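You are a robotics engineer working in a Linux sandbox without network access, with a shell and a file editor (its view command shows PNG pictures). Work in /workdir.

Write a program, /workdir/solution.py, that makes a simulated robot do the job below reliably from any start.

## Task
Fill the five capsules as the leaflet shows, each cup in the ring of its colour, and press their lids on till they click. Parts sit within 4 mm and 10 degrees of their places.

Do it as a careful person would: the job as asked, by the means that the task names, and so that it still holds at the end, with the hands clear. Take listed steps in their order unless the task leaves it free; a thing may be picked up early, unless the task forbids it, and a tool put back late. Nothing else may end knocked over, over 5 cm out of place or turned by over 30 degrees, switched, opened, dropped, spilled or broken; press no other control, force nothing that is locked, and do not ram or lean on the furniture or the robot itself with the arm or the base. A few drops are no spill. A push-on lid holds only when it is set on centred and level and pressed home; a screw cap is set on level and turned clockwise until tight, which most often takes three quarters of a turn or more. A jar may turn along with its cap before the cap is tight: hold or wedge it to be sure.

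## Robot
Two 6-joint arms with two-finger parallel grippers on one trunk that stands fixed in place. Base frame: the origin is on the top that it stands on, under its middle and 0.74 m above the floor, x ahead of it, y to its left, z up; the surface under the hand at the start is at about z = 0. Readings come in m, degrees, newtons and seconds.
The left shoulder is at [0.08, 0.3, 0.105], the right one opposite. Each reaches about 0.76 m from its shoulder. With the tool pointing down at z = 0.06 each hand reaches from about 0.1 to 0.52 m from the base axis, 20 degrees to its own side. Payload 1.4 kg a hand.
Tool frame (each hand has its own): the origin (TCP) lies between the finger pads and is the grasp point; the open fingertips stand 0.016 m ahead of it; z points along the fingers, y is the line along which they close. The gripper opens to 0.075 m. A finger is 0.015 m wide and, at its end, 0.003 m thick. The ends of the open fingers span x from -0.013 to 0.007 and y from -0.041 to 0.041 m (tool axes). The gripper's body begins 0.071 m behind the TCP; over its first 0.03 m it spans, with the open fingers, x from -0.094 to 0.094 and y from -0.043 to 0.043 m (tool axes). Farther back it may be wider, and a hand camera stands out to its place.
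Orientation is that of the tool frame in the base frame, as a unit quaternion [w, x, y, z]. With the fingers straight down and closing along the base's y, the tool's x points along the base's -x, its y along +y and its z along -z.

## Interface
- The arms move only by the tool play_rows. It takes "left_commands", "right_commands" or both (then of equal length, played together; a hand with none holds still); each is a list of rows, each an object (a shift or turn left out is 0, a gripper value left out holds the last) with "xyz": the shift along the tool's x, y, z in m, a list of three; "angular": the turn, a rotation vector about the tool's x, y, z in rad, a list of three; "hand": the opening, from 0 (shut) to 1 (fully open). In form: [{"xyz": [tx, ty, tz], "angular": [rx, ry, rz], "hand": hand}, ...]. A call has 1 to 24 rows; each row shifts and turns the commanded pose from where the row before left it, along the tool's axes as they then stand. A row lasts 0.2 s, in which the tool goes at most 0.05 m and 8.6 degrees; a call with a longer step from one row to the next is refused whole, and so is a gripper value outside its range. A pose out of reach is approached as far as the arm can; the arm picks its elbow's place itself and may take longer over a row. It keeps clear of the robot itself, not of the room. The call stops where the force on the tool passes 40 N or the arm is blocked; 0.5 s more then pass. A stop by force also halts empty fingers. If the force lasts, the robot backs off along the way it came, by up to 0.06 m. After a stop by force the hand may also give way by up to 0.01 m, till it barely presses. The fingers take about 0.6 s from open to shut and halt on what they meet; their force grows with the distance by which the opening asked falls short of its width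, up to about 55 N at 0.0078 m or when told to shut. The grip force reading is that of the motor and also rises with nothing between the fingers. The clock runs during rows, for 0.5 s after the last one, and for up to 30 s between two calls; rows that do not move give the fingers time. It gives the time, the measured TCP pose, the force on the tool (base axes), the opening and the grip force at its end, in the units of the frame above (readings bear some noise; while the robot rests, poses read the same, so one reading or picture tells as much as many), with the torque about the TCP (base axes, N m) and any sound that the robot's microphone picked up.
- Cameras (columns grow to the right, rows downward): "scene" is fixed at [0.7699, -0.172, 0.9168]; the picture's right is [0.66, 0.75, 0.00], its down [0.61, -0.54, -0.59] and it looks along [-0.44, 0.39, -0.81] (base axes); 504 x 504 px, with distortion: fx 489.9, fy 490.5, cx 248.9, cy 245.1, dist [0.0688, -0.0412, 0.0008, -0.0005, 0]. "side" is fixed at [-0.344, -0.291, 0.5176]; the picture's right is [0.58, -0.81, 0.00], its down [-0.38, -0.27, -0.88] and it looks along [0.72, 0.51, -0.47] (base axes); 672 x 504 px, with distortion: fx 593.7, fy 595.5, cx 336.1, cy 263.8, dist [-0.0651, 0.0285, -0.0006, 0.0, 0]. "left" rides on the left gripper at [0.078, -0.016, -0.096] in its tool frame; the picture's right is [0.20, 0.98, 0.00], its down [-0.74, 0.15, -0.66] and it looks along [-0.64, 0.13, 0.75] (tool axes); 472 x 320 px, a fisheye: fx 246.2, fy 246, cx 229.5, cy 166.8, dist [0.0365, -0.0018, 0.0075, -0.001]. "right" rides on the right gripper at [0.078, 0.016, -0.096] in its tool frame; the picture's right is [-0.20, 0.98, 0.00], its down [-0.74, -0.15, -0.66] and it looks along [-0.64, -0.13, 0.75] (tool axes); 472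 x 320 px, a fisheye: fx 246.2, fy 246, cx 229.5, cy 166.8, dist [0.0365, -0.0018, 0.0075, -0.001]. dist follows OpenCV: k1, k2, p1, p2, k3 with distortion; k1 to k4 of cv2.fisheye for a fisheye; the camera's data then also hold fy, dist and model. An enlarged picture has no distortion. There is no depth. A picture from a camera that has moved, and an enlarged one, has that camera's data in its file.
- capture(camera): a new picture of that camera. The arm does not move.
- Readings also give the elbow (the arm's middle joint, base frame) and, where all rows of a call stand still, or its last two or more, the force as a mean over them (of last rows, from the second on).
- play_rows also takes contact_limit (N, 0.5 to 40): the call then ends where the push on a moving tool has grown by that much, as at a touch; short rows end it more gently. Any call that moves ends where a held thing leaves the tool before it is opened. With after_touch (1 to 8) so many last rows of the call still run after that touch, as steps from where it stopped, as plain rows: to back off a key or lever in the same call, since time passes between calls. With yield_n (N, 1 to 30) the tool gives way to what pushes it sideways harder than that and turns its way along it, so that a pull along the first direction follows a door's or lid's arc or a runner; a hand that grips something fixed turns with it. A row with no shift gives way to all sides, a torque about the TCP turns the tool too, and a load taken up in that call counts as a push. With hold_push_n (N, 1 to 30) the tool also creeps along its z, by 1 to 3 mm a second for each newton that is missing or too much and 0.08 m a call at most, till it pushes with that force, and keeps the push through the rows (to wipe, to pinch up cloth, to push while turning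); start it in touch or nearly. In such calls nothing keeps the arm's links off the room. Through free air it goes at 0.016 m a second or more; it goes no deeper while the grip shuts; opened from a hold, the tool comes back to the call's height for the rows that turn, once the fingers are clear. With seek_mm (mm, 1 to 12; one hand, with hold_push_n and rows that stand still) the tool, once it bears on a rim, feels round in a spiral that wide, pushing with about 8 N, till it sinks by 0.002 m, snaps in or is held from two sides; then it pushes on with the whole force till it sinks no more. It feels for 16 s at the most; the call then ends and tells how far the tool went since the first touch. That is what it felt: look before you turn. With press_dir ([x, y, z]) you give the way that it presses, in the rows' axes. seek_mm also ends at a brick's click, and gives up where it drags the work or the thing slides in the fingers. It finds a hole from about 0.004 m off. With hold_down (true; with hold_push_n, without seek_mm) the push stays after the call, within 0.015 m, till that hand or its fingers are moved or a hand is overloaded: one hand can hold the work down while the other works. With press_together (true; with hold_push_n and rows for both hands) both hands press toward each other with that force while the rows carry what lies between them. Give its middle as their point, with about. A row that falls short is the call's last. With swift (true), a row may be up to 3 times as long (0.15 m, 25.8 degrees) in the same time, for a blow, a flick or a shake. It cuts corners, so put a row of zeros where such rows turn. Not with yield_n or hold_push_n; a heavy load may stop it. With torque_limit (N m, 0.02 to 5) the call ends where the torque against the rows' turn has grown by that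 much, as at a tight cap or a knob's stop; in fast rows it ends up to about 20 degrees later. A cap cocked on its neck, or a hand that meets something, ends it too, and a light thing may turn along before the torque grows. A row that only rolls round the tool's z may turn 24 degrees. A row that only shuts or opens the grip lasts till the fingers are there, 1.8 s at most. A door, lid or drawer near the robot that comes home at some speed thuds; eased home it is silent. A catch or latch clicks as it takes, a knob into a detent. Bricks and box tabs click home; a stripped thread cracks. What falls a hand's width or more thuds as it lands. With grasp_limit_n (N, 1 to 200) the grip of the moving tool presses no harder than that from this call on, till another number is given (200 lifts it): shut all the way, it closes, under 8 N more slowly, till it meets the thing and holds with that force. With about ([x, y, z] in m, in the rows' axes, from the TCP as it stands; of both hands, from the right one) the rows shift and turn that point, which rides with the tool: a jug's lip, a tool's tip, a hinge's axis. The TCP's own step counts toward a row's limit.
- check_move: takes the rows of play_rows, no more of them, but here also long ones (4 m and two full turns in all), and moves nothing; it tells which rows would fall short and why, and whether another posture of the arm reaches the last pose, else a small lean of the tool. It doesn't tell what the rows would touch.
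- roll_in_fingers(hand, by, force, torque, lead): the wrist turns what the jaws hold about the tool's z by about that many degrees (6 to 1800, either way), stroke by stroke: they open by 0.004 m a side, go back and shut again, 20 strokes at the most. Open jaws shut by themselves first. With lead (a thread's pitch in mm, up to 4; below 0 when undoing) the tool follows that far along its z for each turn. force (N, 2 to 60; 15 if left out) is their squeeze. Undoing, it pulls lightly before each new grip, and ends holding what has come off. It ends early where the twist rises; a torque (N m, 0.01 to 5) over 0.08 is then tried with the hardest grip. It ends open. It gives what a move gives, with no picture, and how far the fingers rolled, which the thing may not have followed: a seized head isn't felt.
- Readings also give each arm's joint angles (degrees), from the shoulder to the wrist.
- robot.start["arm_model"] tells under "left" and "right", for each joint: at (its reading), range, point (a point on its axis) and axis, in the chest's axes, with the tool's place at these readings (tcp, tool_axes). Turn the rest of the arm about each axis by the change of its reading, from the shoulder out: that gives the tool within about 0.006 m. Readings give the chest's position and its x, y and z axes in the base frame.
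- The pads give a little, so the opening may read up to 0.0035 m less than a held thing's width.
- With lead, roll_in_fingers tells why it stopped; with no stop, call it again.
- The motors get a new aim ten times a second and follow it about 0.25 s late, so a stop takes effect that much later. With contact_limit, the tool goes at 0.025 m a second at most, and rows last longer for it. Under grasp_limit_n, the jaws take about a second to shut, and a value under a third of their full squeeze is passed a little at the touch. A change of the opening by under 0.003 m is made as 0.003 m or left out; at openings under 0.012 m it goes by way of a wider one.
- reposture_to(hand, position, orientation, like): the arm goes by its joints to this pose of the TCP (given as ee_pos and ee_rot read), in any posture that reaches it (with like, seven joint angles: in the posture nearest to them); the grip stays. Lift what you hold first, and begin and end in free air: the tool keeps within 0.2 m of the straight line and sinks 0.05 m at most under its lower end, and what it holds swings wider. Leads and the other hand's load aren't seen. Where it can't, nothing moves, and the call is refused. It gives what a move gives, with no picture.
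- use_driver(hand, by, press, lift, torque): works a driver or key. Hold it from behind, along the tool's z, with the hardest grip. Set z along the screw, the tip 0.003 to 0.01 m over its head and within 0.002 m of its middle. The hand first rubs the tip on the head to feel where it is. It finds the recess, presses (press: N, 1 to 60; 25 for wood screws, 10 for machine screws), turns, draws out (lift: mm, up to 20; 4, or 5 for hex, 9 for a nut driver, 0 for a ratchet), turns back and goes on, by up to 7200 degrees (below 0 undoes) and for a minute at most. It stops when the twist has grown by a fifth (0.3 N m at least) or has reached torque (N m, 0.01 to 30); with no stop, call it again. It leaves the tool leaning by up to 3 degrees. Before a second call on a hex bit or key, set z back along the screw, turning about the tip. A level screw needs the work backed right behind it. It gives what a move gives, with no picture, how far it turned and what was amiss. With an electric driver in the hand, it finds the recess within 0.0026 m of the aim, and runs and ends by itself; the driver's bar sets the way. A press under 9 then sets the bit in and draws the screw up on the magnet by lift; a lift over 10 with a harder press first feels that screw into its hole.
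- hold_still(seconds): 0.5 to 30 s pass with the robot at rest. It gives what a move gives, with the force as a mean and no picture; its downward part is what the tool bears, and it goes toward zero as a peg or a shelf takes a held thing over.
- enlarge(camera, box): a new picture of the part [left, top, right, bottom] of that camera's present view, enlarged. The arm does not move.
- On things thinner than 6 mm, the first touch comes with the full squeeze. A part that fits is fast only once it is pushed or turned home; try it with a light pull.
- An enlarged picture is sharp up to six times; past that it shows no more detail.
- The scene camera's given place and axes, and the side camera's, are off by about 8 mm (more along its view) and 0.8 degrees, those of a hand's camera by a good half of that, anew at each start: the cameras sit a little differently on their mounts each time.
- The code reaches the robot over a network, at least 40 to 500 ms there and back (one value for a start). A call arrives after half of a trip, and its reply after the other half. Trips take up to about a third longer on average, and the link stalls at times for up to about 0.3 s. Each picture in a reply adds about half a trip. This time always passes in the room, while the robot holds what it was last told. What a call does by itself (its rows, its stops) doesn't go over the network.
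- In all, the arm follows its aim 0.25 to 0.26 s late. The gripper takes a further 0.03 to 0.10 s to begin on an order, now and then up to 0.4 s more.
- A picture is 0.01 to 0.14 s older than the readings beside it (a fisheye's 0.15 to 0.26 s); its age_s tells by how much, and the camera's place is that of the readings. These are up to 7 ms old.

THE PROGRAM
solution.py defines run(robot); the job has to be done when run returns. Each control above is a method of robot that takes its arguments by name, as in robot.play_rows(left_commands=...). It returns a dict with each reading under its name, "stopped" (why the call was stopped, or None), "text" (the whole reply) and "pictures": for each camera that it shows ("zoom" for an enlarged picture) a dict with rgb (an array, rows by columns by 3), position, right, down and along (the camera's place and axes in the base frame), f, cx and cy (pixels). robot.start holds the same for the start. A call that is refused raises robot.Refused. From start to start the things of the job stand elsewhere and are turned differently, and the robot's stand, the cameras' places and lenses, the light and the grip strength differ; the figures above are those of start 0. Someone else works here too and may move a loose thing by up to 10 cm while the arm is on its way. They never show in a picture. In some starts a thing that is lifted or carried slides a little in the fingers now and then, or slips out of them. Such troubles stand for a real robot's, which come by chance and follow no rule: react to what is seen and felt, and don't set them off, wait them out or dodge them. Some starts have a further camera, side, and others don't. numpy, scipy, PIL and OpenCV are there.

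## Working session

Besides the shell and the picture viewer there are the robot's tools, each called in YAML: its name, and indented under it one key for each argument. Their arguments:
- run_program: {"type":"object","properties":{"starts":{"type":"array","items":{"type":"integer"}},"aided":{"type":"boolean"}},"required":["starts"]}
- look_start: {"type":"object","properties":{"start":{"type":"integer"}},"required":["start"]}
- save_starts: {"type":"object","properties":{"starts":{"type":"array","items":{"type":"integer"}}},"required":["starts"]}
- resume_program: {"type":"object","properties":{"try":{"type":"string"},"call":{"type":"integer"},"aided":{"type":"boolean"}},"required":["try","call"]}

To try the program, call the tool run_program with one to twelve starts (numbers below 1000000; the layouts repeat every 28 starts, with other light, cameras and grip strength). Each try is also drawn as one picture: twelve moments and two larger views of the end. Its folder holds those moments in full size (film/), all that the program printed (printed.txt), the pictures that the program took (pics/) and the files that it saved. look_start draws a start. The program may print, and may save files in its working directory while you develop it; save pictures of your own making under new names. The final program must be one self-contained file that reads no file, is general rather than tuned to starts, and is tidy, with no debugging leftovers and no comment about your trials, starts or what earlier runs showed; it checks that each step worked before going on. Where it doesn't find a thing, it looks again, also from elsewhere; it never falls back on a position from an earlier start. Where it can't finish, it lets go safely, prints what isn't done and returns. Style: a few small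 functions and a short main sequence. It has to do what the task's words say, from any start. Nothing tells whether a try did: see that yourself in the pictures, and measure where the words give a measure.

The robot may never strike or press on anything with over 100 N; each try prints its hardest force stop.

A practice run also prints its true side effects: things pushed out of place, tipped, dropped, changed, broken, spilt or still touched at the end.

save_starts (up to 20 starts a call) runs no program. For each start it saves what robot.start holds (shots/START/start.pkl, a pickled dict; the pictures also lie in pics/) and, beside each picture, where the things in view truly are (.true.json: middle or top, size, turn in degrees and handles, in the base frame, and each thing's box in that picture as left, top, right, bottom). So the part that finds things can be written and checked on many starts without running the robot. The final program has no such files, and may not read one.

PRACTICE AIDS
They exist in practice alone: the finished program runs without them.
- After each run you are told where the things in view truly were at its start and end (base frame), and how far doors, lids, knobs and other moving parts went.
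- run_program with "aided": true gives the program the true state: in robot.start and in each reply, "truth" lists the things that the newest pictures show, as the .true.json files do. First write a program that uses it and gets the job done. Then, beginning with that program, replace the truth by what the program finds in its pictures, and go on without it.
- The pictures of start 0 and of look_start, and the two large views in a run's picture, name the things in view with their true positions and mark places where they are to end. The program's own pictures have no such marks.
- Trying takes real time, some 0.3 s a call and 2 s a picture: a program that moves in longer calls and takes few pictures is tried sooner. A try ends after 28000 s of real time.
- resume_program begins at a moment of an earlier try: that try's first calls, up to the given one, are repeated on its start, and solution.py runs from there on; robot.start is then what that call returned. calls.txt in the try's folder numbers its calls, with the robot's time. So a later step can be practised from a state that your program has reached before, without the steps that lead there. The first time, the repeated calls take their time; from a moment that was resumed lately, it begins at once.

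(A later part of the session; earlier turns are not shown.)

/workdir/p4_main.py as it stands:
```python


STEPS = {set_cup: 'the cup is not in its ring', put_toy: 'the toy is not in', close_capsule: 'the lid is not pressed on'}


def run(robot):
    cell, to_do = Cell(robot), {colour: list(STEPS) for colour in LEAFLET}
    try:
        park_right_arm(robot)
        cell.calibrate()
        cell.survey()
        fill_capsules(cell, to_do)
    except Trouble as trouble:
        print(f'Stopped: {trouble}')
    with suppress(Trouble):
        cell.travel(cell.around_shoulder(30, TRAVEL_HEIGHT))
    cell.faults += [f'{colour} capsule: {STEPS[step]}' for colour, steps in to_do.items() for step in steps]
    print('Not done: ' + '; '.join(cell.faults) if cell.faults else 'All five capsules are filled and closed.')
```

```bash
cd /workdir && ls && cat mk.sh mkfinal.sh && wc -l p1_vision.py p2_arm.py p3_job.py p4_main.py && tail -60 runs/042_start52/log.txt
```

```text
ba.py
dbg.py
dev.py
duckviews.pkl
ev.py
ev2.py
ev3.py
ev4.py
ev5.py
ev6.py
ev7.py
ev8.py
ev9.py
fingfit.py
fr.py
hist.py
lib0.py
main.py
main_job.py
mk.sh
mkfinal.sh
mont.py
mounts.pkl
old
p1_vision.py
p2_arm.py
p3_job.py
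p4_main.py
pics
poses.pkl
replay.py
res.py
res2.py
res3.py
runs
seq.py
sh2.py
shapefit.py
sheet.py
shots
solution.py
start0
t10.py
t11.py
t12.py
t13.py
t20.py
t21.py
t22.py
t23.py
t24.py
t25.py
t30.py
t31.py
t32.py
t33.py
t34.py
t35.py
t36.py
t37.py
t38.py
t4.py
t40.py
t5.py
t6.py
t7.py
t8.py
t9.py
tx.py
v
vis0.py
cat p1_vision.py p2_arm.py p3_job.py p4_main.py dbg.py dev.py main.py > solution.py
cat p1_vision.py p2_arm.py p3_job.py p4_main.py > solution.py
  484 p1_vision.py
  243 p2_arm.py
  543 p3_job.py
   18 p4_main.py
 1288 total
 [360] grip 35.0 -> 34.7 mm, 0.1 N
 [363] look 0.1s miss [ 0.6 -0.1 -3.  -0.1  0.3 -0.1] jump [-0.   0.2 -0.3  0.   0.  -0. ]   
 [366] look 0.1s miss [ 0.3  0.4 -3.5 -0.2 -0.1  0.1] jump [ 0.2 -0.6  0.5  0.1  0.   0. ]   
 [372] look 0.1s miss [ 0.9 -0.   1.3  0.3  0.1 -0.9] jump [-0.3 -0.1  0.6  0.   0.   0. ]   
 [375] look 0.1s miss [ 0.7 -0.2  1.   0.   0.2  0.5] jump [-0.1  0.3  0.   0.   0.  -0. ]   
 [376] grip 0.0 -> 22.7 mm, 12.8 N
 [377] look 0.0s miss [ 0.  -0.2 -0.1  0.  -0.  -0.1] jump [-0. -0. -0.  0.  0. -0.]   
A op 22.7 22.7 25.9 f5.9 d [  0.   0. -24.] tilt 0 0 yaw -135.0 -135.0 
B op 23.4 23.4 26.2 f2.4 d [  0.   0. -20.] tilt 1 0 yaw -136.0 -136.0 
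C op 22.7 23.1 34.3 f5.7 d [  0.   0. -27.] tilt 0 0 yaw -137.0 -137.0 
D op 22.7 23.1 26.2 f6.2 d [-10.5  10.5 -18. ] tilt 8 65 yaw -138.0 -136.0 
E op 22.7 23.1 26.2 f5.3 d [  0.   0. -21.] tilt 52 52 yaw -130.0 -130.0 E 23.1 z18
F op 23.1 23.1 26.2 f5.4 d [  0.   0. -26.] tilt 52 52 yaw -131.0 -131.0 
A op 22.7 23.1 26.9 f5.8 d [  0.   0. -26.] tilt 51 52 yaw -131.0 -131.0 
B op 23.1 23.1 26.2 f5.6 d [  0.   0. -26.] tilt 52 52 yaw -132.0 -132.0 
C op 22.7 22.7 33.9 f5.8 d [ -7.   19.7 -24. ] tilt 51 155 yaw -131.0 155.0 
D op 22.4 22.7 25.5 f5.8 d [  0.   0. -23.] tilt 157 155 yaw 153.0 154.0 
E op 22.4 22.7 25.5 f5.8 d [  0.   0. -27.] tilt 154 155 yaw 153.0 153.0 E 22.7 z17
F op 22.4 22.4 23.4 f5.2 d [  0.   0. -23.] tilt 156 155 yaw 153.0 154.0 
A op 22.4 22.7 24.8 f5.8 d [  0.   0. -24.] tilt 158 155 yaw 153.0 153.0 
B op 22.7 22.7 25.9 f1.6 d [ -0.1   1.  -25. ] tilt 155 155 yaw 152.0 152.0 
C op 22.0 22.4 33.3 f5.7 d [ -1.   -0.1 -23. ] tilt 155 155 yaw 152.0 152.0 
D op 22.0 22.4 26.2 f6.1 d [  0.   0. -23.] tilt 155 155 yaw 152.0 152.0 
E op 22.0 22.4 25.5 f5.9 d [  0.   0. -25.] tilt 154 155 yaw 152.0 152.0 E 22.4 z17
F op 22.4 22.4 23.4 f5.5 d [  0.   0. -22.] tilt 156 155 yaw 151.0 152.0 
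A op 22.0 22.4 23.4 f6.2 d [  0.   0. -25.] tilt 155 155 yaw 151.0 152.0 
B op 22.4 22.4 25.9 f6.0 d [  1.    0.1 -22. ] tilt 155 155 yaw 151.0 150.0 
C op 22.0 22.7 33.6 f5.9 d [  0.   0. -26.] tilt 155 155 yaw 150.0 150.0 
D op 22.0 22.4 23.4 f6.3 d [ -0.1   1.  -24. ] tilt 154 155 yaw 150.0 150.0 
E op 22.4 22.7 25.5 f5.8 d [  0.   0. -22.] tilt 155 155 yaw 148.0 147.0 E 22.7 z17
F op 22.7 22.7 25.9 f5.7 d [  0.   0. -26.] tilt 155 155 yaw 147.0 147.0 
A op 22.7 22.7 26.2 f5.8 d [  0.   0. -23.] tilt 155 155 yaw 141.0 141.0 
B op 22.7 22.7 25.9 f6.3 d [  0.   0. -24.] tilt 153 155 yaw 138.0 139.0 
C op 22.4 22.7 33.6 f5.3 d [ -1.   -0.1 -26. ] tilt 155 155 yaw 146.0 147.0 
D op 22.4 22.7 26.6 f6.0 d [  0.   0. -19.] tilt 155 155 yaw 150.0 150.0 
E op 22.7 23.1 25.9 f5.9 d [  0.   0. -27.] tilt 155 155 yaw 141.0 142.0 E 23.1 z17
F op 22.7 22.7 25.9 f5.0 d [  1.    0.1 -28. ] tilt 157 155 yaw 141.0 141.0 
A op 22.4 22.7 23.8 f6.0 d [  0.1  -1.  -26. ] tilt 155 155 yaw 141.0 141.0 
B op 23.1 23.1 26.2 f1.8 d [  0.   0. -24.] tilt 155 155 yaw 140.0 140.0 
C op 22.0 22.4 33.3 f5.5 d [  0.   0. -20.] tilt 155 155 yaw 140.0 140.0 
D op 22.0 22.7 26.6 f6.3 d [  0.   0. -27.] tilt 155 155 yaw 138.0 138.0 
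E op 22.0 22.4 26.2 f6.1 d [  0.   0. -23.] tilt 154 155 yaw 138.0 138.0 E 23.4 z17
F op 22.4 22.4 26.2 f5.7 d [ -1.   -0.1 -25. ] tilt 153 155 yaw 138.0 137.0 
A op 22.4 22.7 23.4 f5.8 d [-17.1 -38.9 -27. ] tilt 155 0 yaw 136.0 171.0 
```

```bash
cd /workdir && cat p1_vision.py
```

```text
"""Fill the five capsules as the leaflet shows: cups into rings, toys into cups, lids pressed on.

The left arm does the job. Its readings are some degrees off, so every move is guided by its hand
camera: outline models of the parts are fitted to each picture, which tells both where the parts
are and where the fingers truly are. Shapes are given in mm, all else in m and degrees.
"""
import itertools
from contextlib import suppress
from dataclasses import dataclass, replace

import cv2
import numpy as np
from scipy.linalg import block_diag
from scipy.spatial.transform import Rotation

LEAFLET = {'pink': 'die', 'blue': 'car', 'green': 'duck', 'yellow': 'ball', 'red': 'star'}
MM = 0.001
BOARD, PLATE = 0.006, 0.0288          # heights of the board's top and of the holder's plate
CUP_FLOOR, LID_SEAT = 0.0024, 0.0243   # above a cup's foot
FULL_OPENING = 0.075


class Trouble(Exception):
    """A step didn't work out."""


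# ---------------------------------------------------------------- geometry

def turn(vector):
    return cv2.Rodrigues(np.asarray(vector, float))[0]


def turn_of(matrix):
    return Rotation.from_matrix(matrix[:3, :3]).as_rotvec()


def about_z(degrees):
    return turn([0, 0, np.radians(degrees)])


def pose_of(position, axes=np.eye(3)):
    pose = np.eye(4)
    pose[:3, :3], pose[:3, 3] = axes, position
    return pose


def nudged(pose, step, pivot=None):
    """The pose shifted by step[:3] and turned by step[3:] about the pivot, in the outer axes."""
    pivot = pose[:3, 3] if pivot is None else pivot
    rotation = turn(step[3:])
    return pose_of(pivot + step[:3] + rotation @ (pose[:3, 3] - pivot), rotation @ pose[:3, :3])


def difference(to, origin):
    """The step that nudges one pose into another."""
    return np.r_[to[:3, 3] - origin[:3, 3], turn_of(to[:3, :3] @ origin[:3, :3].T)]


def raised(pose, height):
    return nudged(pose, np.array([0, 0, height, 0, 0, 0]))


def placed(pose, points):
    return points @ pose[:3, :3].T + pose[:3, 3]


def yaw_of(pose):
    return np.degrees(np.arctan2(pose[1, 0], pose[0, 0]))


def bearing(vector):
    return np.degrees(np.arctan2(vector[1], vector[0]))


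def wrapped(degrees, period=360):
    return (degrees + period / 2) % period - period / 2


def doubt_of(shift, angle, axes=np.eye(3)):
    """The covariance of a pose that may be off by so many mm along these axes and degrees about them."""
    root = block_diag(axes * shift * MM, axes * np.radians(angle))
    return root @ root.T


# ---------------------------------------------------------------- shapes of the parts

def lathe(profile, at=(0, 0, 0), squash=1, count=40):
    angle = np.linspace(0, 2 * np.pi, count, endpoint=False)
    return np.vstack([np.c_[r * np.cos(angle), squash * r * np.sin(angle), np.full(count, z)]
                      for r, z in profile]) + at


def sphere(radius, at):
    return lathe([(radius * np.sin(a), radius * np.cos(a)) for a in np.linspace(0, np.pi, 14)], at, count=28)


def block(size, at, rounding=1.0):
    corners = np.array([(x, y, z) for x in (-1, 1) for y in (-1, 1) for z in (-1, 1)])
    facets = np.maximum(corners[1:], 0) / np.linalg.norm(np.maximum(corners[1:], 0), axis=1)[:, None]
    return (corners[:, None] * (np.array(size) / 2 + rounding * (facets - 1))).reshape(-1, 3) + at


def star_point(degrees):
    corners = [(x, y, z) for x, y in ((0, 0), (3.9, 5.4), (0, 13.1), (-3.9, 5.4)) for z in (0, 14.3)]
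    return np.array(corners) @ about_z(degrees).T


@dataclass
class Shape:
    parts: list                 # (kind of edge, corners of a convex piece)
    radius: float
    height: float
    symmetry: float = 0         # the turn after which it looks the same; 0 if round
    width: float = 0            # between the fingers
    grip: tuple = (0, 0, 0)     # where the middle between the fingertips goes
    headings: tuple = tuple(range(0, 360, 15))
    drop: float = 0             # over a cup's floor where the fingers fit no deeper; below 0 it is set down
    lowest: float = -1          # the outline below this height is too faint to use
    force: float = 15           # of the grip
    roll: float = 0.3           # by which it may roll between the fingers
    face: float = -1            # inside a cup, only what is above this height keeps its own colour

    def top(self):
        parts = [(edge, corners[corners[:, 2] > self.face]) for edge, corners in self.parts]
        return replace(self, parts=[part for part in parts if len(part[1])])


SHAPES = {
    'ring': Shape([('rim', lathe([(28.36, 0), (28.36, 12.2)])), ('hole', lathe([(24.52, 0)])),
                   ('hole', lathe([(24.52, 11)]))], 28.4, 12.2),
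    'cup': Shape([('rim', lathe([(14, 0), (19, 2), (22.5, 6), (23.65, 13), (23.9, 24.3)])),
                  ('lip', lathe([(21.5, 24.3), (21.5, 27.7), (20.5, 29)])), ('mouth', lathe([(18.72, 29)]))],
                 24, 29, width=48, grip=(0, 0, 17), lowest=10.5),
    'lid': Shape([('shell', lathe([(24.1, 0.5), (24.04, 12.2), (23.4, 15), (22.1, 17.4), (20.2, 19.6), (17.6, 21.4),
                                   (14.5, 23), (10.9, 24.3), (7.2, 25.2), (3.5, 25.8), (0, 26.05)]))],
                 24, 26, width=48, grip=(0, 0, 5)),
    'ball': Shape([('rim', sphere(11.88, (0, 0, 11.7)))], 12, 23.6, width=24, grip=(0, 0, 8.5), drop=23),
    'die': Shape([('rim', block((18.2, 18.2, 18.3), (0, 0, 9.15), 2.1))],
                 11, 18.3, 90, 18, (0, 0, 13), (0, 90, 180, 270), 4.5, face=15.5),
    'car': Shape([('rim', block((24.4, 12, 6.5), (0, 0, 7.15))), ('rim', block((13.4, 11.3, 8.3), (-2.1, 0, 12.15)))],
                 12, 16.3, 360, 13, (-1.5, 0, 12.3), (0, 180), -1, force=4, face=14.5),
    'duck': Shape([('rim', lathe([(8.6, 0), (11.9, 9), (6.8, 12.6)], (-1.4, 0, 0), 0.765, 24)),
                   ('head', sphere(5.8, (4, 0, 17.2))), ('beak', block((5, 4.9, 1.8), (10.7, 0, 16.5), 0.5))],
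                  11, 23, 360, 18, (-1, 0, 6.3), (0, 180), 13, roll=5),
    'star': Shape([('rim', star_point(72 * k)) for k in range(5)],
                  12, 14.3, 72, 25, (0, 0, 8.5), tuple(range(0, 360, 36)), 23, face=14),
}
TOY_COLOURS = {'ball': 'orange', 'die': 'white', 'car': 'red', 'duck': 'yellow', 'star': 'purple'}
HUES = {'red': (-4.5, 13, .45), 'orange': (14, 28, .72), 'yellow': (38, 57, .5), 'green': (62, 150, .25),
        'blue': (218, 256, .3), 'purple': (258, 305, .3), 'pink': (-42, -4.5, .25), 'wood': (18, 38, .22),
        'beak': (10, 32, .64)}
HOLLOW = ('hole', 'mouth')
CUT_BY = {'rim': ('rim', 'lip', 'head', 'beak'), 'head': ('rim', 'beak'), 'beak': ('head',), 'hole': ('hole',)}


def finger_shape(opening):
    """Both fingers in the tool frame; a level is (distance from the tip, back edge, thickness)."""
    levels = [(0, -5.4, 2.5), (24, -25, 6.8), (55, -50, 26), (70, -60, 34)]
    corners = [[(x, opening / MM / 2 + 0.24 + y, 16 - up) for x in (7, back) for y in (0, thick)]
               for up, back, thick in levels]
    return Shape([('rim', np.array(a + b) * (1, side, 1)) for side in (-1, 1) for a, b in zip(corners, corners[1:])],
                 0, 0)


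@dataclass(eq=False)
class Thing:
    name: str
    colour: str
    shape: Shape
    floor: float = BOARD
    pose: np.ndarray = None     # of the middle of its foot; None while its place isn't known
    settled: bool = False       # part of the holder, or seen to be in its place there
    match: float = 0            # share of its outline that the last picture confirmed
    cover: float = 0            # share of its outline along which its colour was seen
    shown: float = 0            # share of its outline that wasn't hidden in it

    @property
    def place(self):
        if self.pose is None:
            raise Trouble(f"the {self.name} isn't where it was")
        return self.pose

    @property
    def position(self):
        return self.place[:3, 3]


# ---------------------------------------------------------------- pictures

def sample(image, pixels):
    pixels = pixels.astype(np.float32)
    return cv2.remap(image, pixels[..., 0], pixels[..., 1], cv2.INTER_LINEAR, borderMode=cv2.BORDER_CONSTANT)


class View:
    """An enlarged picture of the hand camera, with a mask for each colour and the camera's pose."""

    def __init__(self, shot, white):
        self.image = cv2.GaussianBlur(shot['rgb'].astype(np.float32), (0, 0), 0.8) / np.float32(255 * white)
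        hue, saturation, value = cv2.split(cv2.cvtColor(self.image, cv2.COLOR_RGB2HSV))
        masks = {name: ((hue - low) % 360 < high - low) & (saturation > least) & (value > .04)
                 for name, (low, high, least) in HUES.items()}
        masks['white'] = (saturation < .27) & (value > .13)
        masks['milky'] = masks['white'] & (value > .3) & (self.image[..., 2] > 1.05 * self.image[..., 0])
        masks['dark'] = (saturation < .45) & (value < .27)
        self.masks = {name: mask.astype(np.float32) for name, mask in masks.items()}
        self.size, self.focal, self.centre = len(value), shot['f'], np.array([shot['cx'], shot['cy']])
        axes = np.array([shot['right'], shot['down'], shot['along']]).T
        self.pose = pose_of(shot['position'], turn(turn_of(axes)))
        self.hand = np.full((self.size, self.size), 9, np.float32)     # 0 where the hand and its load hide the room

    def pivot(self):
        return placed(self.pose, np.array([0, 0, 0.125]))

    def local(self, points):
        return (points - self.pose[:3, 3]) @ self.pose[:3, :3]

    def project(self, points):
        local = self.local(points)
        return local[..., :2] / np.maximum(local[..., 2:], 0.02) * self.focal + self.centre


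def white_of(rgb):
    """The colour of grey in a picture of the grey fingers."""
    pixels = cv2.blur(rgb.astype(np.float32), (5, 5)).reshape(-1, 3) + 1
    shade = pixels.mean(1)
    tint = pixels / shade[:, None]
    fingers = np.median(tint[shade < np.percentile(shade, 12)], axis=0)
    return np.median(tint[np.abs(tint - fingers).max(1) < 0.06], axis=0)


def within(polygon, pixels, margin):
    side = np.roll(polygon, -1, 0) - polygon
    normal = side[:, ::-1] * (1, -1) / (np.linalg.norm(side, axis=1)[:, None] + 1e-9)
    return (pixels @ normal.T - (polygon * normal).sum(1)).max(1) < margin


def silhouettes(view, thing):
    """For each piece of a thing: its kind of edge and its corners round the outline, in space and in pixels."""
    pieces = []
    for edge, corners in thing.shape.parts:
        points = placed(thing.pose, corners * MM)
        pixels = view.project(points)
        order = cv2.convexHull(pixels.astype(np.float32), returnPoints=False)[:, 0]
        pieces.append((edge, points[order], pixels[order]))
    return pieces


def covers(view, thing, pixels):
    solid, through = np.zeros(len(pixels), bool), []
    for edge, _, polygon in silhouettes(view, thing):
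        if edge == 'hole':
            through.append(within(polygon, pixels, -2))
        else:
            solid |= within(polygon, pixels, 2)
    return solid & ~np.all(through, 0) if through else solid


def distance_map(view, thing, distance, margin):
    """A thing's distance where it covers the picture, else 9; one sees on into a cup's mouth."""
    layer = np.full_like(view.hand, 9)
    for edge, _, pixels in silhouettes(view, thing):
        polygon = np.int32(pixels.round())
        cv2.fillConvexPoly(layer, polygon, {'hole': 9, 'mouth': distance + 0.02}.get(edge, distance))
        if edge not in HOLLOW:
            cv2.polylines(layer, [polygon], True, distance, 2 * margin + 1)
    return layer


class Scenery:
    """Things in a view, and for each pixel how far off the nearest of them is."""

    def __init__(self, view, things):
        self.distances, self.nearest = {thing: distance_to(view, thing) for thing in things}, view.hand.copy()
        for thing, distance in self.distances.items():
            np.minimum(self.nearest, distance_map(view, thing, distance, 2), out=self.nearest)


def distance_to(view, thing):
    middle = thing.position + (0, 0, thing.shape.height * MM / 2)
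    return float(np.linalg.norm(view.local(middle))) + (0.03 if thing.shape is SHAPES['ring'] else 0)


def in_view(view, thing):
    depth = view.local(thing.position)[2]
    return depth > 0.05 and np.abs(view.project(thing.position) - view.size / 2).max() < view.size / 2 + 12 / depth


def along_outline(edge, corners, polygon):
    """Evenly spread points round one piece, and their normals in the picture, which point away from its colour."""
    side = np.roll(polygon, -1, 0) - polygon
    length = np.linalg.norm(side, axis=1) + 1e-9
    run = np.r_[0, np.cumsum(length)]
    along = np.arange(1, run[-1], np.clip(run[-1] / 80, 2.5, 8))
    k = np.searchsorted(run, along) - 1
    points = corners[k] + ((along - run[k]) / length[k])[:, None] * (np.roll(corners, -1, 0) - corners)[k]
    return points, (side[:, ::-1] * (1, -1) / length[:, None])[k] * (-1 if edge in HOLLOW else 1)


def outline(view, thing, scenery):
    """The part of a thing's outline that is neither hidden nor set against its own colour,
    as a list of (kind of edge, points, normals)."""
    pieces, visible, whole = silhouettes(view, thing), [], 0
    alike = [other for other in scenery.distances if other.colour == thing.colour and other is not thing]
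    for edge, corners, polygon in pieces:
        if edge == 'lip':       # too shiny to show a true edge
            continue
        points, normals = along_outline(edge, corners, polygon)
        pixels = view.project(points)
        keep = (points - thing.position) @ thing.pose[:3, 2] > thing.shape.lowest * MM
        for other_edge, _, other in pieces:
            if other is not polygon and other_edge in CUT_BY.get(edge, ()):
                keep &= within(other, pixels, -0.5) if edge == 'hole' else ~within(other, pixels, 0.5)
        whole += keep.sum()
        column, row = np.clip(pixels, 0, view.size - 1).astype(int).T
        keep &= np.abs(pixels - view.size / 2).max(1) < view.size / 2 - 8
        keep &= scenery.nearest[row, column] > scenery.distances.get(thing, distance_to(view, thing)) - 0.001
        for other in alike if edge != 'mouth' else []:
            keep &= ~covers(view, other, pixels + 3 * normals)
        if keep.any():
            visible.append((edge, points[keep], normals[keep]))
    thing.shown = sum(len(points) for _, points, _ in visible) / max(whole, 1)
    return visible


def find_edges(view, colour, edge, points, normals, reach):
    """How many pixels along each normal the colour's edge truly lies (nan where there is none),
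    and whether the colour is there on the inner side."""
    band = int(round(3 * MM * view.focal / view.local(points)[:, 2].mean())) if edge == 'shell' else 0
    steps, count = np.arange(-2 * reach - 12 - band, 2 * reach + 7) / 2, 4 * reach + 1
    line = view.project(points)[:, None] + steps[:, None] * normals[:, None]
    across = (normals[:, ::-1] * (-1.2, 1.2))[:, None]
    shade = sum(sample(view.image, line + k * across) for k in (-1, 0, 1)) / 3
    mask = sample(view.masks['beak' if edge == 'beak' else colour], line)
    inside, outside = np.maximum(mask[:, 6:6 + count], 0.7 * mask[:, :count]), mask[:, -count:]
    outer, inner = shade[:, 14:-4], shade[:, 10:-8]
    change = (outer - inner) / (0.04 + (outer + inner).mean(2, keepdims=True) / 2)
    if edge == 'mouth':
        strength = 1.7 * np.maximum(-change.mean(2), 0)
        inside, outside = np.maximum(inside, outside), 0 * outside
        score = strength * inside
    else:
        contrast = np.linalg.norm(change, axis=2)
        strength = contrast[:, band:]
        score = strength + contrast[:, :count] / 2 if band else strength
        score = score * inside * (1 - outside * (0.5 if band else 1))
    rows, best = np.arange(len(points)), np.clip(score.argmax(1), 1, count - 2)
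    for _ in range(2 if band else 1):
        here = strength[rows, best]
        best = np.clip(best + (strength[rows, best + 1] > here) - (strength[rows, best - 1] > here), 1, count - 2)
    before, peak, after = (strength[rows, best + k] for k in (-1, 0, 1))
    offset = best / 2 - reach + (before - after) / 4 / np.minimum(before - 2 * peak + after, -1e-6)
    offset[(peak < np.maximum(before, after)) | (peak < 0.09) | (score.max(1) < 0.07)] = np.nan
    return offset, inside[:, 2 * reach] > 0.5


EDGE_WEIGHT = 0.2       # of one point of an outline, per square pixel
SWELL = 0.15 * MM       # by which a whole outline may look too wide or too narrow
FIXED = doubt_of(1e-3, 1e-3)


def edge_terms(view, thing, scenery, reach):
    """What the edges near a thing's outline say of its pose and the camera's, as a matrix [curvature | pull]."""
    terms, counts = np.diag([0] * 12 + [SWELL ** -2, 0]), np.array([0, 0, 1e-6])
    for edge, points, normals in outline(view, thing, scenery):
        offset, coloured = find_edges(view, thing.colour, edge, points, normals, reach)
        weight = np.nan_to_num(EDGE_WEIGHT / (1 + (4 * offset / reach) ** 2))
        local = view.local(points)
        scale = view.focal / local[:, 2:]
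        slope = np.c_[normals, -(normals * local[:, :2]).sum(1) / local[:, 2]] * scale @ view.pose[:3, :3].T
        rows = np.c_[slope, np.cross(points - thing.position, slope),
                     -slope, -np.cross(points - view.pivot(), slope), scale, np.nan_to_num(offset)]
        terms += rows.T @ (rows * weight[:, None])
        counts += np.sum(np.abs(offset) < 1.3), coloured.sum(), len(points)
    thing.match, thing.cover = counts[:2] / counts[2]
    return np.delete(terms - np.outer(terms[12], terms[12]) / terms[12, 12], 12, 1)[:12]


def fit(view, things, doubt, known, reaches, shift=(0, 0, 0)):
    """Move things and camera till the outlines lie on the picture's edges, beginning with a shift of the camera.
    Doubt is the covariance of their poses, the camera's last; returns what is left of it."""
    prior, total = np.linalg.inv(doubt), np.r_[np.zeros(len(doubt) - 6), shift, 0, 0, 0]
    view.pose = nudged(view.pose, total[-6:])
    scenery = Scenery(view, known)
    for reach in reaches:
        curvature, pull = prior.copy(), -prior @ total
        for k, thing in enumerate(things):
            if in_view(view, thing):
                slots, terms = np.r_[6 * k:6 * k + 6, -6:0], edge_terms(view, thing, scenery, reach)
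                if reach > 4 or thing.match > 0.25:
                    curvature[np.ix_(slots, slots)] += terms[:, :-1]
                    pull[slots] += terms[:, -1]
        step = np.linalg.solve(curvature, pull)
        total += step
        view.pose = nudged(view.pose, step[-6:], view.pivot())
        for thing, own in zip(things, step.reshape(-1, 6)):
            thing.pose = nudged(thing.pose, own)
        if np.abs(step.reshape(-1, 6)[:, :3]).max() > 1.5 * MM:
            scenery = Scenery(view, known)
    return np.linalg.inv(curvature)


def best_shift(view, things, scenery, reach):
    """The level shift, by reach at most, after which the things' colours fit the picture best."""
    span = np.linspace(-reach, reach, 2 * int(min(reach / MM, 12 + reach / 0.008)) + 1)
    shifts = np.stack(np.meshgrid(span, span, [0]), -1).reshape(-1, 1, 3)
    score = -3 * np.linalg.norm(shifts[:, 0], axis=1) / reach
    for thing in things:
        mask = cv2.blur(view.masks[seeking_colour(thing)], (5, 5))
        for edge, points, normals in outline(view, thing, scenery):
            if edge != 'mouth':
                pixels = view.project(points[::2] + shifts)
                score += (sample(mask, pixels - 5 * normals[::2]) - sample(mask, pixels + 5 * normals[::2])).sum(1)
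    return shifts[score.argmax(), 0]


def seeking_colour(thing):
    return 'milky' if thing.shape is SHAPES['lid'] else thing.colour


def board_in(view):
    """Mask of the wooden board with all that stands on it."""
    wood = cv2.morphologyEx(np.uint8(view.masks['wood']), cv2.MORPH_OPEN, np.ones((3, 3)))
    contours = cv2.findContours(wood, cv2.RETR_EXTERNAL, cv2.CHAIN_APPROX_SIMPLE)[0]
    mask = np.zeros(wood.shape, np.float32)
    if contours:
        least = max(map(cv2.contourArea, contours)) / 8
        cv2.fillConvexPoly(mask, cv2.convexHull(np.vstack([c for c in contours if cv2.contourArea(c) >= least])), 1)
    return mask


def likely_spots(view, thing, mask, region):
    """Places in a region of a thing's floor where a patch of the mask has about its size, the likeliest first."""
    shape, cell = thing.shape, 2
    span = np.arange(-150, 151) * cell * MM
    ground = np.stack(np.meshgrid(span + view.pose[0, 3], span + view.pose[1, 3], [thing.floor]), -1)[:, :, 0]
    plan = sample(mask, view.project(ground + (0, 0, shape.height * MM / 2)))
    plan *= (view.local(ground)[..., 2] > 0.05) & (np.linalg.norm(view.local(ground), axis=2) < 0.33)
    radius = np.hypot(*np.mgrid[-24:25, -24:25]) * cell
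    if shape is SHAPES['ring']:
        on, off = np.abs(radius - 26.5) < 2.5, (radius < 16) | (np.abs(radius - 40) < 3)
    else:
        on, off = radius < 0.65 * shape.radius, np.abs(radius - shape.radius - shape.height / 2 - 3) < 3
    score = cv2.filter2D(plan, -1, on / on.sum() - off / off.sum())
    score = cv2.GaussianBlur(score, (0, 0), 1.5)
    peaks = (score == cv2.dilate(score, np.ones((11, 11)))) & (score > 0.35) & (sample(region, view.project(ground)) > 0.5)
    return ground[peaks][np.argsort(-score[peaks])][:4]


def best_fit(view, thing, poses, doubt, known, least_shown):
    """Fit a thing from each of these poses and keep the best; one turned like the first wins a near tie."""
    best = (0, 0, 0, None)
    for pose in poses:
        thing.pose = pose
        fit(view, [thing], block_diag(doubt, FIXED), known, (10, 8, 6, 4, 3, 3))
        score = thing.match - 0.04 * np.linalg.norm(difference(thing.pose, poses[0])[3:])
        if thing.shown > least_shown and score > best[0]:
            best = (score, thing.match, thing.shown, thing.pose)
    _, thing.match, thing.shown, thing.pose = best


def turned_poses(thing, position, yaw):
    turns = sorted(np.arange(-thing.shape.symmetry / 2, thing.shape.symmetry / 2, 18), key=abs)
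    return [pose_of(position, about_z(yaw + extra)) for extra in turns or [0]]


def filled(mask):
    contours = cv2.findContours(np.uint8(mask), cv2.RETR_EXTERNAL, cv2.CHAIN_APPROX_SIMPLE)[0]
    return cv2.drawContours(np.zeros(mask.shape, np.float32), contours, -1, 1, -1)


def search(view, thing, known, region, yaw):
    """Look for a thing that stands in a region of the picture; its pose stays None if it isn't there."""
    scenery, poses = Scenery(view, known), []
    mask = view.masks[seeking_colour(thing)] * (scenery.nearest > 8)
    for spot in likely_spots(view, thing, filled(mask) if thing.shape is SHAPES['cup'] else mask, region):
        thing.pose = pose_of(spot, about_z(yaw))
        poses += turned_poses(thing, spot + best_shift(view, [thing], scenery, thing.shape.radius * MM / 2), yaw)
    best_fit(view, thing, poses, doubt_of((10, 10, 6), (0.1, 0.1, 20)), known, 0.6)
    if thing.match < 0.5:
        thing.pose = None
        return
    ray = thing.position - view.pose[:3, 3]
    thing.pose[:3, 3] += ray * (thing.floor - thing.position[2]) / ray[2]
```

```bash
cd /workdir && cat p2_arm.py
```

```text
# ---------------------------------------------------------------- the arm

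def hand_axes(heading, tilt):
    """Fingers down, leaning by tilt towards the heading; the camera is on the side away from it."""
    return about_z(heading) @ turn([0, -np.radians(tilt), 0]) @ np.diag([-1., 1, -1])


def reposture(robot, hand, pose, reading):
    orientation = np.roll(Rotation.from_matrix(pose[:3, :3]).as_quat(), 1)
    return robot.reposture_to(hand=hand, position=pose[:3, 3].tolist(), orientation=orientation.tolist(),
                              like=reading[f'{hand}_joint angles'])


def park_right_arm(robot):
    """If the idle arm is turned in towards the work, draw it back and then turn it straight ahead."""
    shoulder = np.array(robot.start['arm_model']['right']['point'][0]) * (1, 1, 0)
    azimuth = bearing(robot.start['right_ee_pos'] - shoulder)
    for heading in (azimuth, 0) if azimuth > 5 else ():
        with suppress(robot.Refused):
            pose = pose_of(shoulder + about_z(heading) @ (0.225, 0, 0.135), hand_axes(heading, 0))
            reposture(robot, 'right', pose, robot.start)


def likeness(poses, others):
    a, b = (np.array([np.r_[p[:3, 3] / 0.35, p[:3, :3].ravel() / 2.5] for p in group]) for group in (poses, others))
    return np.exp(-((a[:, None] - b) ** 2).sum(2))


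class Arm:
    """The left arm, moved in the frame of the fitted parts; it learns how far its readings are off that frame."""
    JOINTS = [0, 1, 3, 4, 5, 6]
    STICTION = np.radians([0.47, 1.35, 1.1, 1.1, 1.05, 0.8])    # by which each joint trails its command
    SCATTER = np.radians([0.15, 0.15, 0.22, 0.15, 0.13, 0.13])  # with which it comes to rest
    STIFFNESS = np.array([80, 80, 80, 10, 10, 10])            # N m per rad
    SLACK = np.radians([5, 5, 39, 5, 5, 8])                   # kept from the joints' ends and a stretched elbow

    def __init__(self, robot):
        model, chest = robot.start['arm_model']['left'], np.array(robot.start['chest position'])
        self.robot, self.reading = robot, robot.start
        self.rest = np.radians(model['at'])[self.JOINTS]
        self.limits = np.radians(model['range'])[self.JOINTS].T
        self.points = np.array(model['point'])[self.JOINTS] + chest
        self.axes = np.array([axis / np.linalg.norm(axis) for axis in np.array(model['axis'])[self.JOINTS]])
        self.rest_pose = pose_of(model['tcp'] + chest, turn(turn_of(np.array(model['tool_axes']).T)))
        self.command = self.goal = self.read_pose()
        self.lag, self.sag = self.STICTION.copy(), np.zeros(6)
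        self.backlash, self.slop = np.zeros(6), np.zeros(6)   # the gears' play, and where in it each joint stands
        self.seen_at, self.errors, self.weights = [], [], None
        self.clicked = False

    def read_pose(self):
        w, x, y, z = self.reading['left_ee_rot']
        return pose_of(self.reading['left_ee_pos'], Rotation.from_quat([x, y, z, w]).as_matrix())

    def motors(self):
        return self.inverse(self.read_pose(), np.radians(self.reading['left_joint angles'])[self.JOINTS])[0]

    def joints(self):
        return self.motors() + self.slop

    def with_slop(self, read_pose):
        return nudged(read_pose, self.forward(self.motors())[1] @ self.slop)

    @property
    def pose(self):
        return nudged(self.with_slop(self.read_pose()), self.error_at(self.goal))

    @property
    def opening(self):
        return self.reading['left_opening']

    def learn(self, true_pose):
        self.goal = true_pose
        self.seen_at.append(true_pose)
        self.errors.append(difference(true_pose, self.with_slop(self.read_pose())))
        kernel = 1 + likeness(self.seen_at, self.seen_at)
        self.weights = np.linalg.solve(kernel + 0.02 * np.eye(len(kernel)), self.errors)

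    def error_at(self, pose):
        """A smooth fit to all errors seen so far, which passes through the last one."""
        if not self.errors:
            return np.zeros(6)
        alike = likeness([pose, self.seen_at[-1]], self.seen_at)
        there, last = (1 + alike) @ self.weights
        return there + (self.errors[-1] - last) * alike[0, -1] ** 6

    def as_read(self, pose):
        return nudged(pose, -self.error_at(pose))

    def forward(self, joints):
        """The tool's pose and its Jacobian."""
        chain, axes, points = np.eye(4), [], []
        for axis, point, angle in zip(self.axes, self.points, joints - self.rest):
            axes.append(chain[:3, :3] @ axis)
            points.append(placed(chain, point))
            chain = chain @ nudged(np.eye(4), np.r_[0, 0, 0, axis * angle], point)
        pose = chain @ self.rest_pose
        return pose, np.c_[np.cross(axes, pose[:3, 3] - points), axes].T

    def inverse(self, pose, joints):
        """The joints that come nearest to a pose, and by how much they miss it."""
        scale = np.array([1, 1, 1, 0.2, 0.2, 0.2])
        for _ in range(30):
            reached, jacobian = self.forward(joints)
            miss, jacobian = difference(pose, reached) * scale, jacobian * scale[:, None]
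            if np.linalg.norm(miss) < 1e-5:
                break
            step = np.linalg.solve(jacobian.T @ jacobian + 1e-5 * np.eye(6), jacobian.T @ miss)
            joints = np.clip(joints + step * min(1, 0.4 / np.abs(step).max()), *self.limits)
        return joints, np.linalg.norm(miss)

    def reaches(self, pose):
        joints, miss = self.inverse(self.as_read(pose), self.rest)
        slack = np.minimum(joints - self.limits[0], self.limits[1] - joints)
        return miss < MM and np.all(slack > self.SLACK)

    def azimuth(self, position):
        return bearing(position - self.points[0])

    def within_reach(self, pose):
        """The pose, leant outward as far as the arm needs to get there."""
        axis = about_z(self.azimuth(pose[:3, 3])) @ [0, -1, 0]
        for lean in range(0, 40, 3):
            leant = nudged(pose, np.r_[0, 0, 0, axis * np.radians(lean)])
            if self.reaches(leant):
                return leant
        raise Trouble('that is out of reach')

    def play(self, commands):
        """Take the commanded pose through these poses, then let the arm come to rest."""
        rows = []
        for command in commands:
            step = difference(command, self.command)
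            count = steps_for(step, 0.045, 8)
            for _ in range(count):
                shift, angular = step.reshape(2, 3) @ self.command[:3, :3] / count
                rows.append({'xyz': shift.tolist(), 'angular': angular.tolist()})
                self.command = nudged(self.command, step / count)
        for first in range(0, len(rows), 24):
            self.send(rows[first:first + 24])

    def send(self, rows, **options):
        try:
            self.reading = self.robot.play_rows(left_commands=rows, **options)
        except self.robot.Refused as refusal:
            self.halt(str(refusal))
        self.clicked |= 'snap' in self.reading['text'] or 'click' in self.reading['text']
        if self.reading['stopped'] or 'out of reach' in self.reading['text']:
            self.halt(self.reading['stopped'] or "the arm can't get there")

    def halt(self, reason):
        self.command = self.read_pose()
        self.anchor()
        raise Trouble(reason)

    def anchor(self):
        """Make the place where the arm stands its commanded one; rows alone let the command drift."""
        here = self.forward(self.motors() + self.sag)[0]
        with suppress(self.robot.Refused):
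            self.reading = reposture(self.robot, 'left', here, self.reading)
            self.command = here

    def follow(self, path, free=True):
        """Go through these joint angles, commanding each joint ahead by as much as it trails, then slacken."""
        start, way, commands = self.joints(), np.zeros(6), []
        for joints, after in zip([start] + path, path):
            way = np.where(np.abs(after - joints) > np.radians(0.02), np.sign(after - joints), way)
            commands += [] if commands else [joints + 0.7 * way * self.lag]
            commands.append(after + way * (self.lag + self.backlash / 2))
        commands += [commands[-1], commands[-1], path[-1]]
        self.play([self.forward(np.clip(joints + self.sag, *self.limits))[0] for joints in commands])
        linked = start if len(path) == 1 else path[-1] - way * np.minimum(np.abs(path[-1] - path[-3:][0]), 0.02)
        self.slop = np.clip(linked - self.motors(), -self.backlash / 2, self.backlash / 2)
        if free:
            short = np.clip(path[-1] + way * self.backlash / 2 - self.motors(), -0.015, 0.015) * np.abs(way)
            self.sag += 0.15 * short
            self.lag = np.clip(self.lag + 0.1 * short * way, self.STICTION / 2, self.STICTION * 2)

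    def go(self, *goals, pace=0.03, free=True):
        """Move along straight lines; free is false if the hand may meet something."""
        path, here = [self.joints()], self.with_slop(self.read_pose())
        for goal in goals:
            step = difference(self.as_read(goal), here)
            count = steps_for(step, pace, 6)
            for share in [*np.arange(1, count) / count, *([1 - 0.3 / count] if goal is goals[-1] else []), 1]:
                path.append(self.inverse(nudged(here, step * share), path[-1])[0])
            here = nudged(here, step)
        self.goal = goals[-1]
        self.follow(path[1:], free)

    def trim(self, goal, free=True):
        """A small move; joints that would add more scatter than they mend are left where they stick."""
        joints, miss = self.joints(), weighed(goal, difference(goal, self.pose))
        jacobian, options = weighed(goal, self.forward(joints)[1]), []
        for used in itertools.product((0, 1), repeat=6):
            step = np.linalg.lstsq(jacobian * used, miss, rcond=1e-6)[0]
            scatter = np.sum((jacobian * self.SCATTER * used) ** 2)
            options.append((np.sum((jacobian @ step - miss) ** 2) + scatter, step))
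        self.goal = goal
        step = min(options, key=lambda option: option[0])[1]
        count = steps_for(miss * (1, 1, 1, 0, 0, 0), 0.003, 1)
        if step.any():
            self.follow([joints + step * (k + 1) / count for k in range(count)], free)

    def settle(self, goal, tolerance):
        """Go to a pose near by, and trim till the readings say that the arm is there."""
        if distance(goal, self.pose) > 5 * MM:
            self.go(goal, pace=0.01)
        for _ in range(4):
            if distance(goal, self.pose) > tolerance:
                self.trim(goal)

    def press(self, pose, point, forces):
        """Stand at a pose and bear straight down on a point, with one of these forces after the other."""
        joints = self.inverse(self.as_read(pose), self.joints())[0]
        torque = self.forward(joints)[1].T @ np.r_[0, 0, -1, np.cross(point - pose[:3, 3], [0, 0, -1])]
        lead = self.sag + np.sign(torque) * self.lag * (0, 1, 1, 0, 0, 0)
        self.goal = pose
        self.play([self.forward(joints + lead + torque * force / self.STIFFNESS)[0] for force in forces])

    def grip(self, opening, force=20):
        self.send([{'hand': float(min(opening / FULL_OPENING, 1))}, {}], grasp_limit_n=force)

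    def ease_grip(self):
        """A tight grip would kick the held thing as it opens."""
        for force in (6, 3, 1):
            self.grip(0, force)


def steps_for(step, shift, degrees):
    return max(1, int(np.ceil(max(np.linalg.norm(step[:3]) / shift, np.degrees(np.linalg.norm(step[3:])) / degrees))))


def weighed(tool, step):
    """A step of the tool as a shift at the fingertips, its height and its turn counting less."""
    shift = step[:3] + np.cross(step[3:], 0.02 * tool[:3, 2], axis=0)
    return np.diag([1, 1, 0.6, 0.03, 0.03, 0.02]) @ np.concatenate([shift, step[3:]])


def distance(tool, other):
    return np.linalg.norm(weighed(tool, difference(tool, other)))
```

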